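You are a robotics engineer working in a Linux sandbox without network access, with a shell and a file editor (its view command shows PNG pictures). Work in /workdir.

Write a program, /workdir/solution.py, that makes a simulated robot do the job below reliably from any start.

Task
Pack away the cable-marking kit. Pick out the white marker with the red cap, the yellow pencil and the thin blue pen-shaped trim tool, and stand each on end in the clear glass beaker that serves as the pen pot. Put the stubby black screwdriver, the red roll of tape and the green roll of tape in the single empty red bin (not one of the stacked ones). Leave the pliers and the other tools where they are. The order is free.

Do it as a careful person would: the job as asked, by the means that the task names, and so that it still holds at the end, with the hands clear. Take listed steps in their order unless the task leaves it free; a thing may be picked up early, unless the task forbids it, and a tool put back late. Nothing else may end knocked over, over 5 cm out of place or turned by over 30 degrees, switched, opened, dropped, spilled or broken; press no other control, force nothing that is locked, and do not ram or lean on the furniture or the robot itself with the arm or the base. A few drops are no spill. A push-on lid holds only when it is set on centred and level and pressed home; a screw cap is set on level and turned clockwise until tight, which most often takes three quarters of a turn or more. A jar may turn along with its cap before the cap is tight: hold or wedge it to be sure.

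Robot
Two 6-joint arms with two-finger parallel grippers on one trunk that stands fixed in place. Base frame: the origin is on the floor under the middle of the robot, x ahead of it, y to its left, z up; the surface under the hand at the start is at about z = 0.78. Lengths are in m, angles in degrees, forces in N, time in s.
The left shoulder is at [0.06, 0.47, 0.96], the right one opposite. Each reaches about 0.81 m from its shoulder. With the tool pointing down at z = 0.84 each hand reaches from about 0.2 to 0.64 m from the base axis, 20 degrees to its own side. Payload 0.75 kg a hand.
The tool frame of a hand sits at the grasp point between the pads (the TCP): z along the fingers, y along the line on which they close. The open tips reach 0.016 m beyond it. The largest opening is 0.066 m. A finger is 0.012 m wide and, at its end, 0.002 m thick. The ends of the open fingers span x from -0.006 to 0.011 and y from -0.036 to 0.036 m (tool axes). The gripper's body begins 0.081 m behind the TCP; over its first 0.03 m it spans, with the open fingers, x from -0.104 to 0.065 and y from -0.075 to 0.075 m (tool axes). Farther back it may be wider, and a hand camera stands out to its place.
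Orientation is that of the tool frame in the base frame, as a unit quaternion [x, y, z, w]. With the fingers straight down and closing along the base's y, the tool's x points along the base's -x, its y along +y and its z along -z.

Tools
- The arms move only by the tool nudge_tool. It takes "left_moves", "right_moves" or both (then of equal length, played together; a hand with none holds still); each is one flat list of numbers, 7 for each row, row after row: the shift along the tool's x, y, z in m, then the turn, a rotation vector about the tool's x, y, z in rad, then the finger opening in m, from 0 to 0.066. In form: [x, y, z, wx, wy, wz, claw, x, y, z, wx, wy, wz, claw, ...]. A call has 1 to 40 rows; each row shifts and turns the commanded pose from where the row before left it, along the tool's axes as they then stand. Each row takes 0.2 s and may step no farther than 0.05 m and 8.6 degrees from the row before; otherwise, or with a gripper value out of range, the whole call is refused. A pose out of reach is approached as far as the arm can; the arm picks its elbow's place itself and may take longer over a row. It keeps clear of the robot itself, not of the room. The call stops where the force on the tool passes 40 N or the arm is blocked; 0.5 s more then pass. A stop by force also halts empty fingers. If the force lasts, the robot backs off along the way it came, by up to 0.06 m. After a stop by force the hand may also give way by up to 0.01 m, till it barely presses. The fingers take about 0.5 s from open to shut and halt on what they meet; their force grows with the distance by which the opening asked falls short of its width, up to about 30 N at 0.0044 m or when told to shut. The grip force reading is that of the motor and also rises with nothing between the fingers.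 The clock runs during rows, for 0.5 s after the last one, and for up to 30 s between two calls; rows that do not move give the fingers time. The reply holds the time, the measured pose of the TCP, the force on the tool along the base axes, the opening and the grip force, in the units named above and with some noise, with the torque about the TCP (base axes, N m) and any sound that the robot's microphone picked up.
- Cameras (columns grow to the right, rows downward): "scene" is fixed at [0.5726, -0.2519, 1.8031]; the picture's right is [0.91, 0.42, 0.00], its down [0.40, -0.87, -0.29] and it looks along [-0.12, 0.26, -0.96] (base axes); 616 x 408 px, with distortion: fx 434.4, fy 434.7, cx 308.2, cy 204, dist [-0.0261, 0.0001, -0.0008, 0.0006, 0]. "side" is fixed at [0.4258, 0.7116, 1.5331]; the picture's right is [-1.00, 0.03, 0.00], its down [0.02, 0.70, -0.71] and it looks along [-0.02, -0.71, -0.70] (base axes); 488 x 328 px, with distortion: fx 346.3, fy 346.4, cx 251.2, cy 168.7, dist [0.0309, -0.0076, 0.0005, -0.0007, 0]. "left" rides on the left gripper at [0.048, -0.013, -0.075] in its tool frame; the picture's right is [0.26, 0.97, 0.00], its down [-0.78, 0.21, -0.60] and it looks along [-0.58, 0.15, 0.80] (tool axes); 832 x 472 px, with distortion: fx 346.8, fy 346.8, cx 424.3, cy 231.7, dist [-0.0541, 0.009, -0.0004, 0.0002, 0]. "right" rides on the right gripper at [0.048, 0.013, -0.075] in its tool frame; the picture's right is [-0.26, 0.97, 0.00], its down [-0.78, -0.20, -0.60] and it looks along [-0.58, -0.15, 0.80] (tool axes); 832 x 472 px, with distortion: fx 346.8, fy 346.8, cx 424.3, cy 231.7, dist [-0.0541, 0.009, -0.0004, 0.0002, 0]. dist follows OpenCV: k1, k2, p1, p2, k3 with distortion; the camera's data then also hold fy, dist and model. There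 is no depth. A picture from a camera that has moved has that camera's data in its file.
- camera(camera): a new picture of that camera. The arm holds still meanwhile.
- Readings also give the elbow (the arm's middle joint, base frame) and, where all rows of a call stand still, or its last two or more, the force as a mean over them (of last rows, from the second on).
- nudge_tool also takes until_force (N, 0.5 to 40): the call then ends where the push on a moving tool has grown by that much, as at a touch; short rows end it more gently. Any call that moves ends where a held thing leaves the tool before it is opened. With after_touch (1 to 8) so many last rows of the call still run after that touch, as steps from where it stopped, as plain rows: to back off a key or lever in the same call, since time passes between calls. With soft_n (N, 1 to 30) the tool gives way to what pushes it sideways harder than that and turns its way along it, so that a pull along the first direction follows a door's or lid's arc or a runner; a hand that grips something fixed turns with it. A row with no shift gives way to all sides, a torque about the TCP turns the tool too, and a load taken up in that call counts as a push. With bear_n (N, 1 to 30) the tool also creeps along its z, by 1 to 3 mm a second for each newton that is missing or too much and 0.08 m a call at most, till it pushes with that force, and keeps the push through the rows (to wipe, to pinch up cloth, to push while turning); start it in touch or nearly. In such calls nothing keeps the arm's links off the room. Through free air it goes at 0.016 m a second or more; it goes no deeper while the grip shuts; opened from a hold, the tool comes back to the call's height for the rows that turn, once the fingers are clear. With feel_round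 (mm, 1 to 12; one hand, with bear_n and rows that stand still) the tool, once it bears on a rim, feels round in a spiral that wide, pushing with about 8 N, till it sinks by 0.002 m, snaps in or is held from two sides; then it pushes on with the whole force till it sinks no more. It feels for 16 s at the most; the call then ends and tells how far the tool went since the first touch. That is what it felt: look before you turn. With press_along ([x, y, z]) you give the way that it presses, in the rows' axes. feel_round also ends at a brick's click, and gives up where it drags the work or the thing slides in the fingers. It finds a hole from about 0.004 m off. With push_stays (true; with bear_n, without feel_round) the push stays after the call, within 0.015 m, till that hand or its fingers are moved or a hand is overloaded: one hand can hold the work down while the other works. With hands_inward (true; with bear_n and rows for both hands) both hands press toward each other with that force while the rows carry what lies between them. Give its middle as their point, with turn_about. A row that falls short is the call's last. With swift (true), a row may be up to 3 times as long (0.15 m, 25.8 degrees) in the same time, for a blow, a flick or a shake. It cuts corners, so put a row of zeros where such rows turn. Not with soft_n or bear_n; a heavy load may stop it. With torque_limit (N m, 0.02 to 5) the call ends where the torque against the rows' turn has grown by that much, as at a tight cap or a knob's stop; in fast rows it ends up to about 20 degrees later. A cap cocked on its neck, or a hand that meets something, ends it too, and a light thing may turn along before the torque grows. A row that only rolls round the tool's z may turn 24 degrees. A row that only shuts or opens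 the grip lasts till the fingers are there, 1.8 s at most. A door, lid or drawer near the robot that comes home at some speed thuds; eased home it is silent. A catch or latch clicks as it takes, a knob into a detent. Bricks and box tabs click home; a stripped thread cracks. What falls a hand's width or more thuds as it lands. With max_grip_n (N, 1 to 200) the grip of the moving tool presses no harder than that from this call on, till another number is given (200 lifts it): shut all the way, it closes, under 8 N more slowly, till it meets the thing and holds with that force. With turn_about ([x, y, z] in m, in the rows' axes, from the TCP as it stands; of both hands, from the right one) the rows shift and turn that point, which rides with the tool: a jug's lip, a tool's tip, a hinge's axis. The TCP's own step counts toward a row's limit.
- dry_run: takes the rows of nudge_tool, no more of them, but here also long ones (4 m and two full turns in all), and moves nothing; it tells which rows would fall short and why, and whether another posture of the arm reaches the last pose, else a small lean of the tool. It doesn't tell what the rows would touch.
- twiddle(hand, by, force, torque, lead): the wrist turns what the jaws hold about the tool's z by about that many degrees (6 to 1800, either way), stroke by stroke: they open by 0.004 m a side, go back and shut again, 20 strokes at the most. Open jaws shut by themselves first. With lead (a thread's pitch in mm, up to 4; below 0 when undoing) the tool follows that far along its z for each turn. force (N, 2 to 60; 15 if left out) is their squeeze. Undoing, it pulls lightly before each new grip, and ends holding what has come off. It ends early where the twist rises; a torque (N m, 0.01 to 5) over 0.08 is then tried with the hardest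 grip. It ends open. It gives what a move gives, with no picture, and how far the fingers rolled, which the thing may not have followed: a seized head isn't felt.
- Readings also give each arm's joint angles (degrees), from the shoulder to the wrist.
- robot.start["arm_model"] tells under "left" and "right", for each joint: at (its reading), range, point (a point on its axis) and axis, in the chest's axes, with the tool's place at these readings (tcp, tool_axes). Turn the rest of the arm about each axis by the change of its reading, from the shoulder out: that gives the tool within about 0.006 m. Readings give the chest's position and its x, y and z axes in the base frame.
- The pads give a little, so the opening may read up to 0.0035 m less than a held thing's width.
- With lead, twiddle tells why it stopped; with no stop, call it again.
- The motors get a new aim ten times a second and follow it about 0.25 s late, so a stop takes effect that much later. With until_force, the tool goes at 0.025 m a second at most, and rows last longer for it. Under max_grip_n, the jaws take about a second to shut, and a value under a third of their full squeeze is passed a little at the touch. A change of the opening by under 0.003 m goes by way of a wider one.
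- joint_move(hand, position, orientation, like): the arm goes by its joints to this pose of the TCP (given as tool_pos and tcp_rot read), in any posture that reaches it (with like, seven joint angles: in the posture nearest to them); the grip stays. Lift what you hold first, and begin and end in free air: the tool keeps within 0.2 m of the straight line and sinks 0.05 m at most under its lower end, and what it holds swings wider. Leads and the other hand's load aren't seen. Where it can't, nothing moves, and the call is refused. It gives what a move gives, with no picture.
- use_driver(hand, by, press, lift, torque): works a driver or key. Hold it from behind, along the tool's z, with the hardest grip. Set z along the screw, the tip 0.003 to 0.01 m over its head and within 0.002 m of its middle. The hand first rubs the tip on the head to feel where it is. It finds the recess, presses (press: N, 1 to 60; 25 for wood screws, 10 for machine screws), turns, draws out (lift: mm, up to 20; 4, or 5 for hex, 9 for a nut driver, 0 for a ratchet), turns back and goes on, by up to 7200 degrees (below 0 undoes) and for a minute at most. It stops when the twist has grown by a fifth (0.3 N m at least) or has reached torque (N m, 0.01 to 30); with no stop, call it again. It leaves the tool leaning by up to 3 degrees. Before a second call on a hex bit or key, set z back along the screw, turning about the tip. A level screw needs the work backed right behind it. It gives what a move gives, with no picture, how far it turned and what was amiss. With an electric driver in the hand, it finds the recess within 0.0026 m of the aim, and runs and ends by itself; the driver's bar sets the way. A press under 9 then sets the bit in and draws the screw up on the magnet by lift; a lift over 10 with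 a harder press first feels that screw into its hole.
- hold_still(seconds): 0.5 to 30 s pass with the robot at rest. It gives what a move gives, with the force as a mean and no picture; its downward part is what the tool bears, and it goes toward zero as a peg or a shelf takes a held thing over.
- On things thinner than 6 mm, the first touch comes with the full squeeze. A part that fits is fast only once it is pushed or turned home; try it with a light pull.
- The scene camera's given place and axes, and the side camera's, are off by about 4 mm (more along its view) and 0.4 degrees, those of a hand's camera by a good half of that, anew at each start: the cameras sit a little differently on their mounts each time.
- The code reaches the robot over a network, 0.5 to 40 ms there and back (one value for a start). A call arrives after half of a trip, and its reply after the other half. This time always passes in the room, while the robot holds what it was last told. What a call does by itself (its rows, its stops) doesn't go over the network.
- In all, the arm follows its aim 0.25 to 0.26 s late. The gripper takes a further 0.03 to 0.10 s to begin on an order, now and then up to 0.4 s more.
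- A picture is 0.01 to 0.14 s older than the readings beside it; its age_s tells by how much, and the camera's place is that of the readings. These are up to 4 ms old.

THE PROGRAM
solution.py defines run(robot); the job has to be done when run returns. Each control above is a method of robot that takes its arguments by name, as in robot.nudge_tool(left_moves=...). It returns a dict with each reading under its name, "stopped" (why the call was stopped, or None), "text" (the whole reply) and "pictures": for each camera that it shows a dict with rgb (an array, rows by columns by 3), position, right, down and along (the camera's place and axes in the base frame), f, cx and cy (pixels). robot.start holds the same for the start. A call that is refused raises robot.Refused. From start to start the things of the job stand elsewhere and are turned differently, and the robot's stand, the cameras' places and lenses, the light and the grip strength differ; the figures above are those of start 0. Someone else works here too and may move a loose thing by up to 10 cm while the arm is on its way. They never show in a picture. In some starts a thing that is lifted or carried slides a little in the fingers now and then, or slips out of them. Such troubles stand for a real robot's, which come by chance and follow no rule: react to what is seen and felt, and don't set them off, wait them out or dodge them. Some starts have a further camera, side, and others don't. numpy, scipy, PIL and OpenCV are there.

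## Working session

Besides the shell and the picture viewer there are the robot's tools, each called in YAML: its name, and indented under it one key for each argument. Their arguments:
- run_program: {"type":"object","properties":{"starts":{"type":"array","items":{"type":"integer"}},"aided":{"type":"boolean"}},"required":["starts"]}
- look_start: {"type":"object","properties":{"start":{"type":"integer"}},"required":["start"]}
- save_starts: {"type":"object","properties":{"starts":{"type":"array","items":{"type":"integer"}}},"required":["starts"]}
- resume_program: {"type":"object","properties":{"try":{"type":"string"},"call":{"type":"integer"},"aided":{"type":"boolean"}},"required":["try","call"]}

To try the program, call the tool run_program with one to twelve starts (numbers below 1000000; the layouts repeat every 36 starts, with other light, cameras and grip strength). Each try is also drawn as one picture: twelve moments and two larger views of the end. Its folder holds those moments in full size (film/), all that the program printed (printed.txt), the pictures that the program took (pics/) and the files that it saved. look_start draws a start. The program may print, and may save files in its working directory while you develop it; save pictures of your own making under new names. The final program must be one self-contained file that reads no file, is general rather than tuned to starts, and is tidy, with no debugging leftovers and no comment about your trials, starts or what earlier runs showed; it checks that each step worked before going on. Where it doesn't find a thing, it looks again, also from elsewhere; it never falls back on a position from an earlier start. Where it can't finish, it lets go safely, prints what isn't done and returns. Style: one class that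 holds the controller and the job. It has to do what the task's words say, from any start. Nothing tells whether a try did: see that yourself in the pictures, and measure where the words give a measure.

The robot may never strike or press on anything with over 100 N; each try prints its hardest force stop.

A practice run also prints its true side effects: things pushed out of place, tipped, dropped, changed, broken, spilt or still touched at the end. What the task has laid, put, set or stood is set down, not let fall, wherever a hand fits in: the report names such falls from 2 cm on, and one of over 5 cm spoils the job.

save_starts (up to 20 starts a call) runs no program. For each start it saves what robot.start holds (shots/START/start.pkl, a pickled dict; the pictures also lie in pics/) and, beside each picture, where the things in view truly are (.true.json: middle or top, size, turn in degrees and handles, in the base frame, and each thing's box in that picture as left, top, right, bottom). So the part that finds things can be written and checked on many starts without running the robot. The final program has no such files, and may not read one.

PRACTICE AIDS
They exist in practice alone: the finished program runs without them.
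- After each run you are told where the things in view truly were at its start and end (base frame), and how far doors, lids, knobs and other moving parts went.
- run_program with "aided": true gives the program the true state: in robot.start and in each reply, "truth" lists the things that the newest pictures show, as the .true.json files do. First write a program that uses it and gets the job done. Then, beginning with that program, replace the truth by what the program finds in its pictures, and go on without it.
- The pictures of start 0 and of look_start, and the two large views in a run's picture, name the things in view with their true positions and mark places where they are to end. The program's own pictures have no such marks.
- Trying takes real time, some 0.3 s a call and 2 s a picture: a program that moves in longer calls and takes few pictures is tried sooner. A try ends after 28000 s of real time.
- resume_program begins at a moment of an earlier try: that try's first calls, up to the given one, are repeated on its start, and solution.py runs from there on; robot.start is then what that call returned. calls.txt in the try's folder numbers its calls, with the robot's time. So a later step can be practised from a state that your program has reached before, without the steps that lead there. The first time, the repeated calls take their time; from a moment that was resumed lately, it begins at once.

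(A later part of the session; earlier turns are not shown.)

View /tmp/ends039.png

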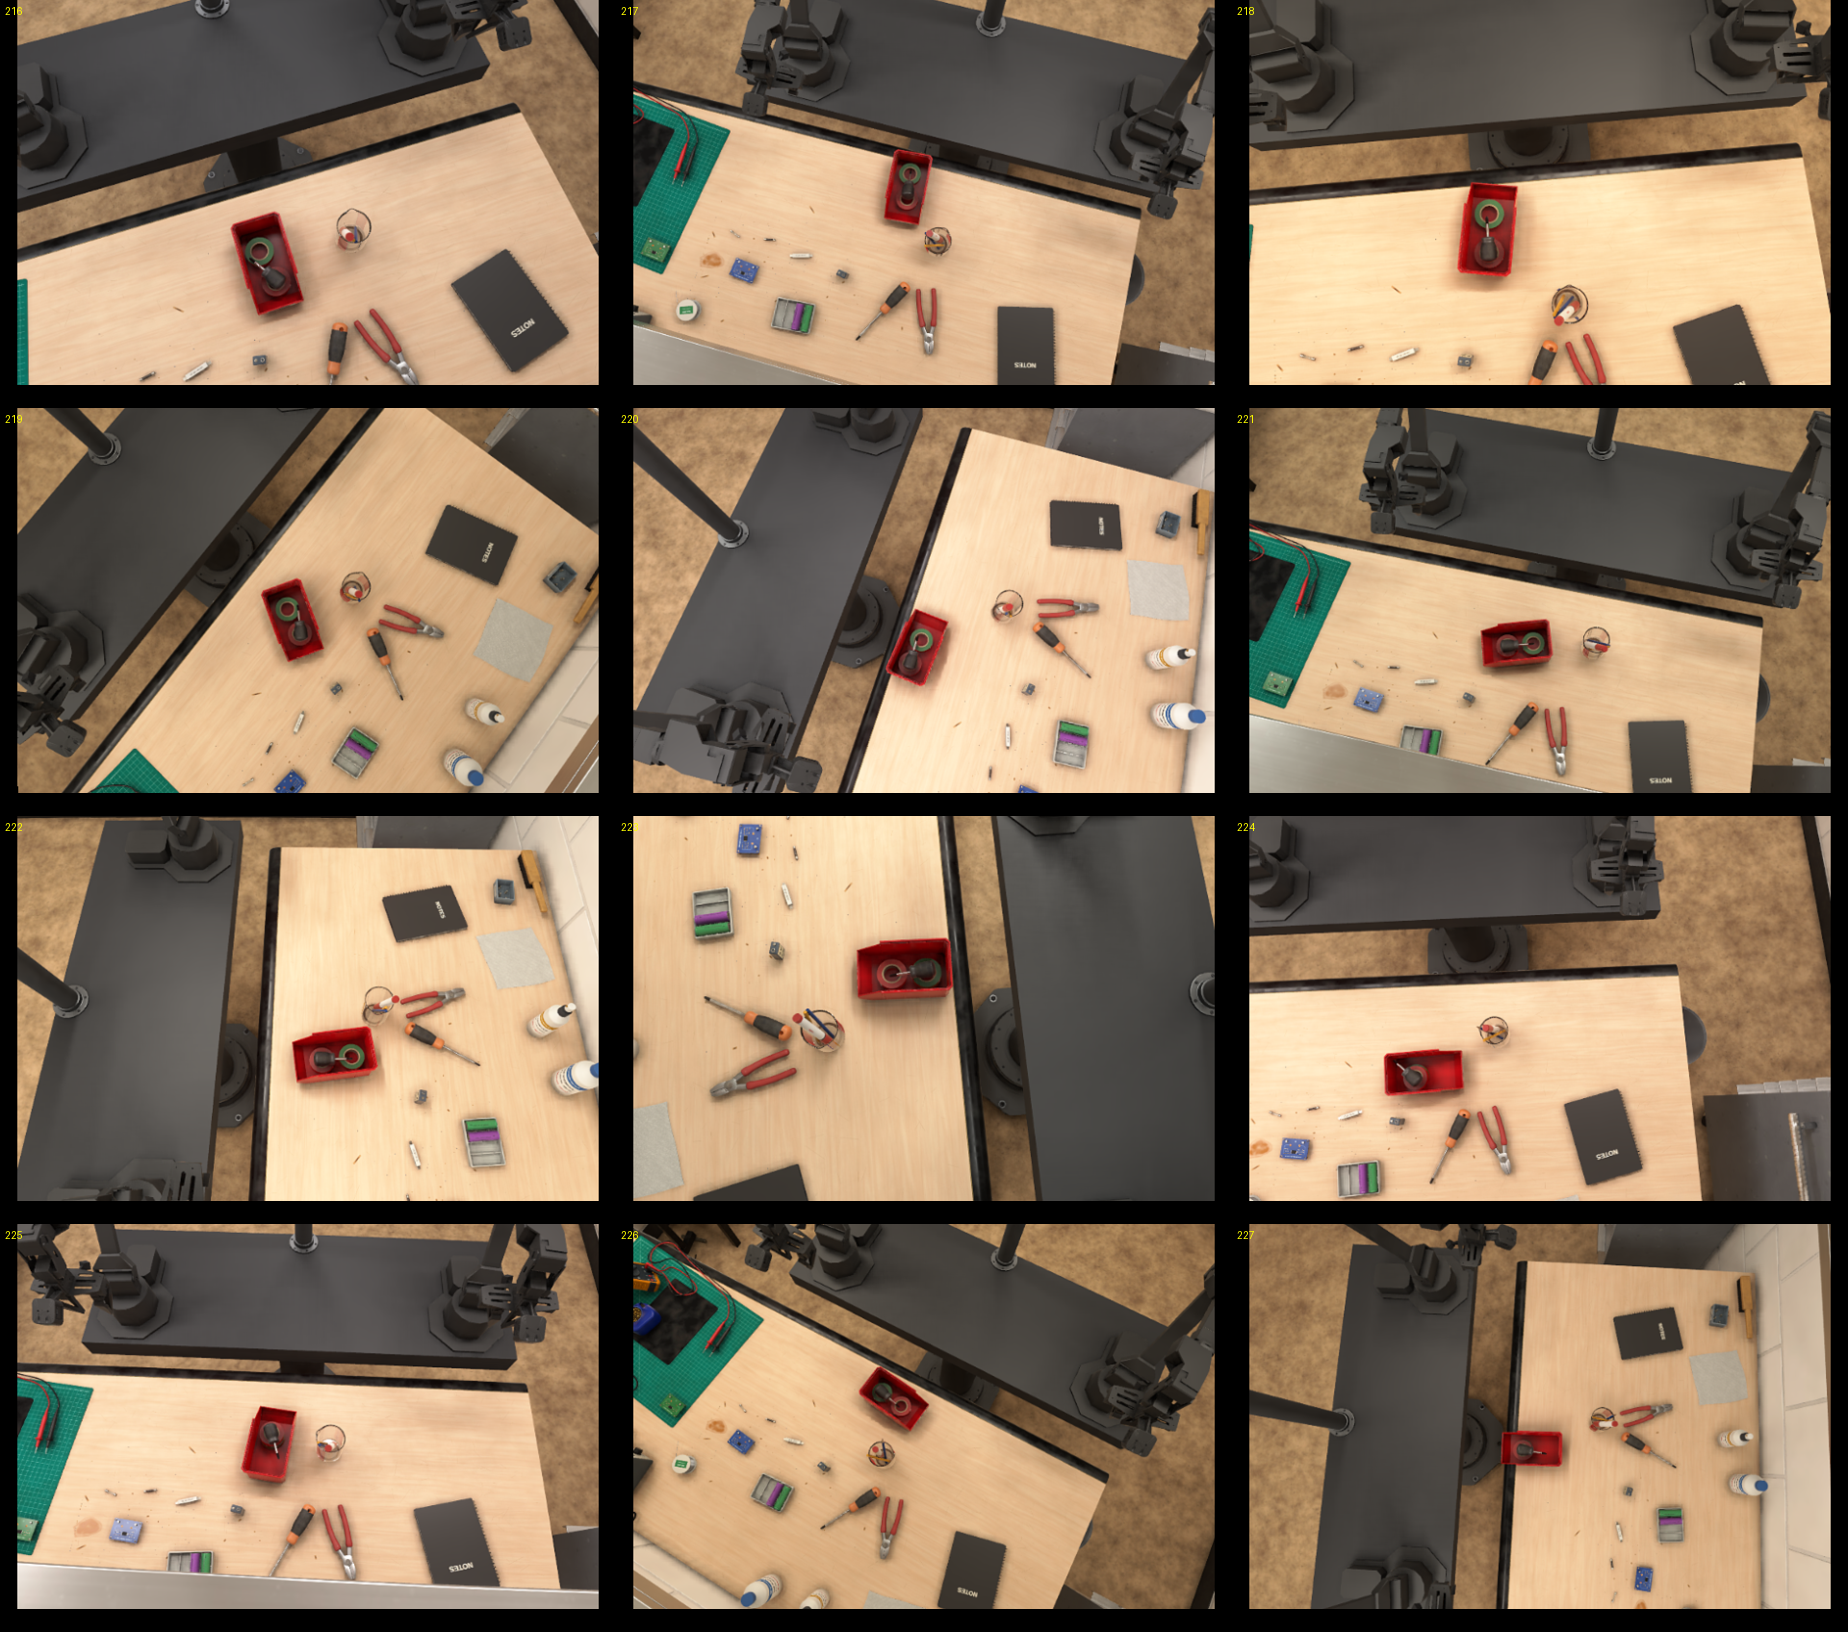

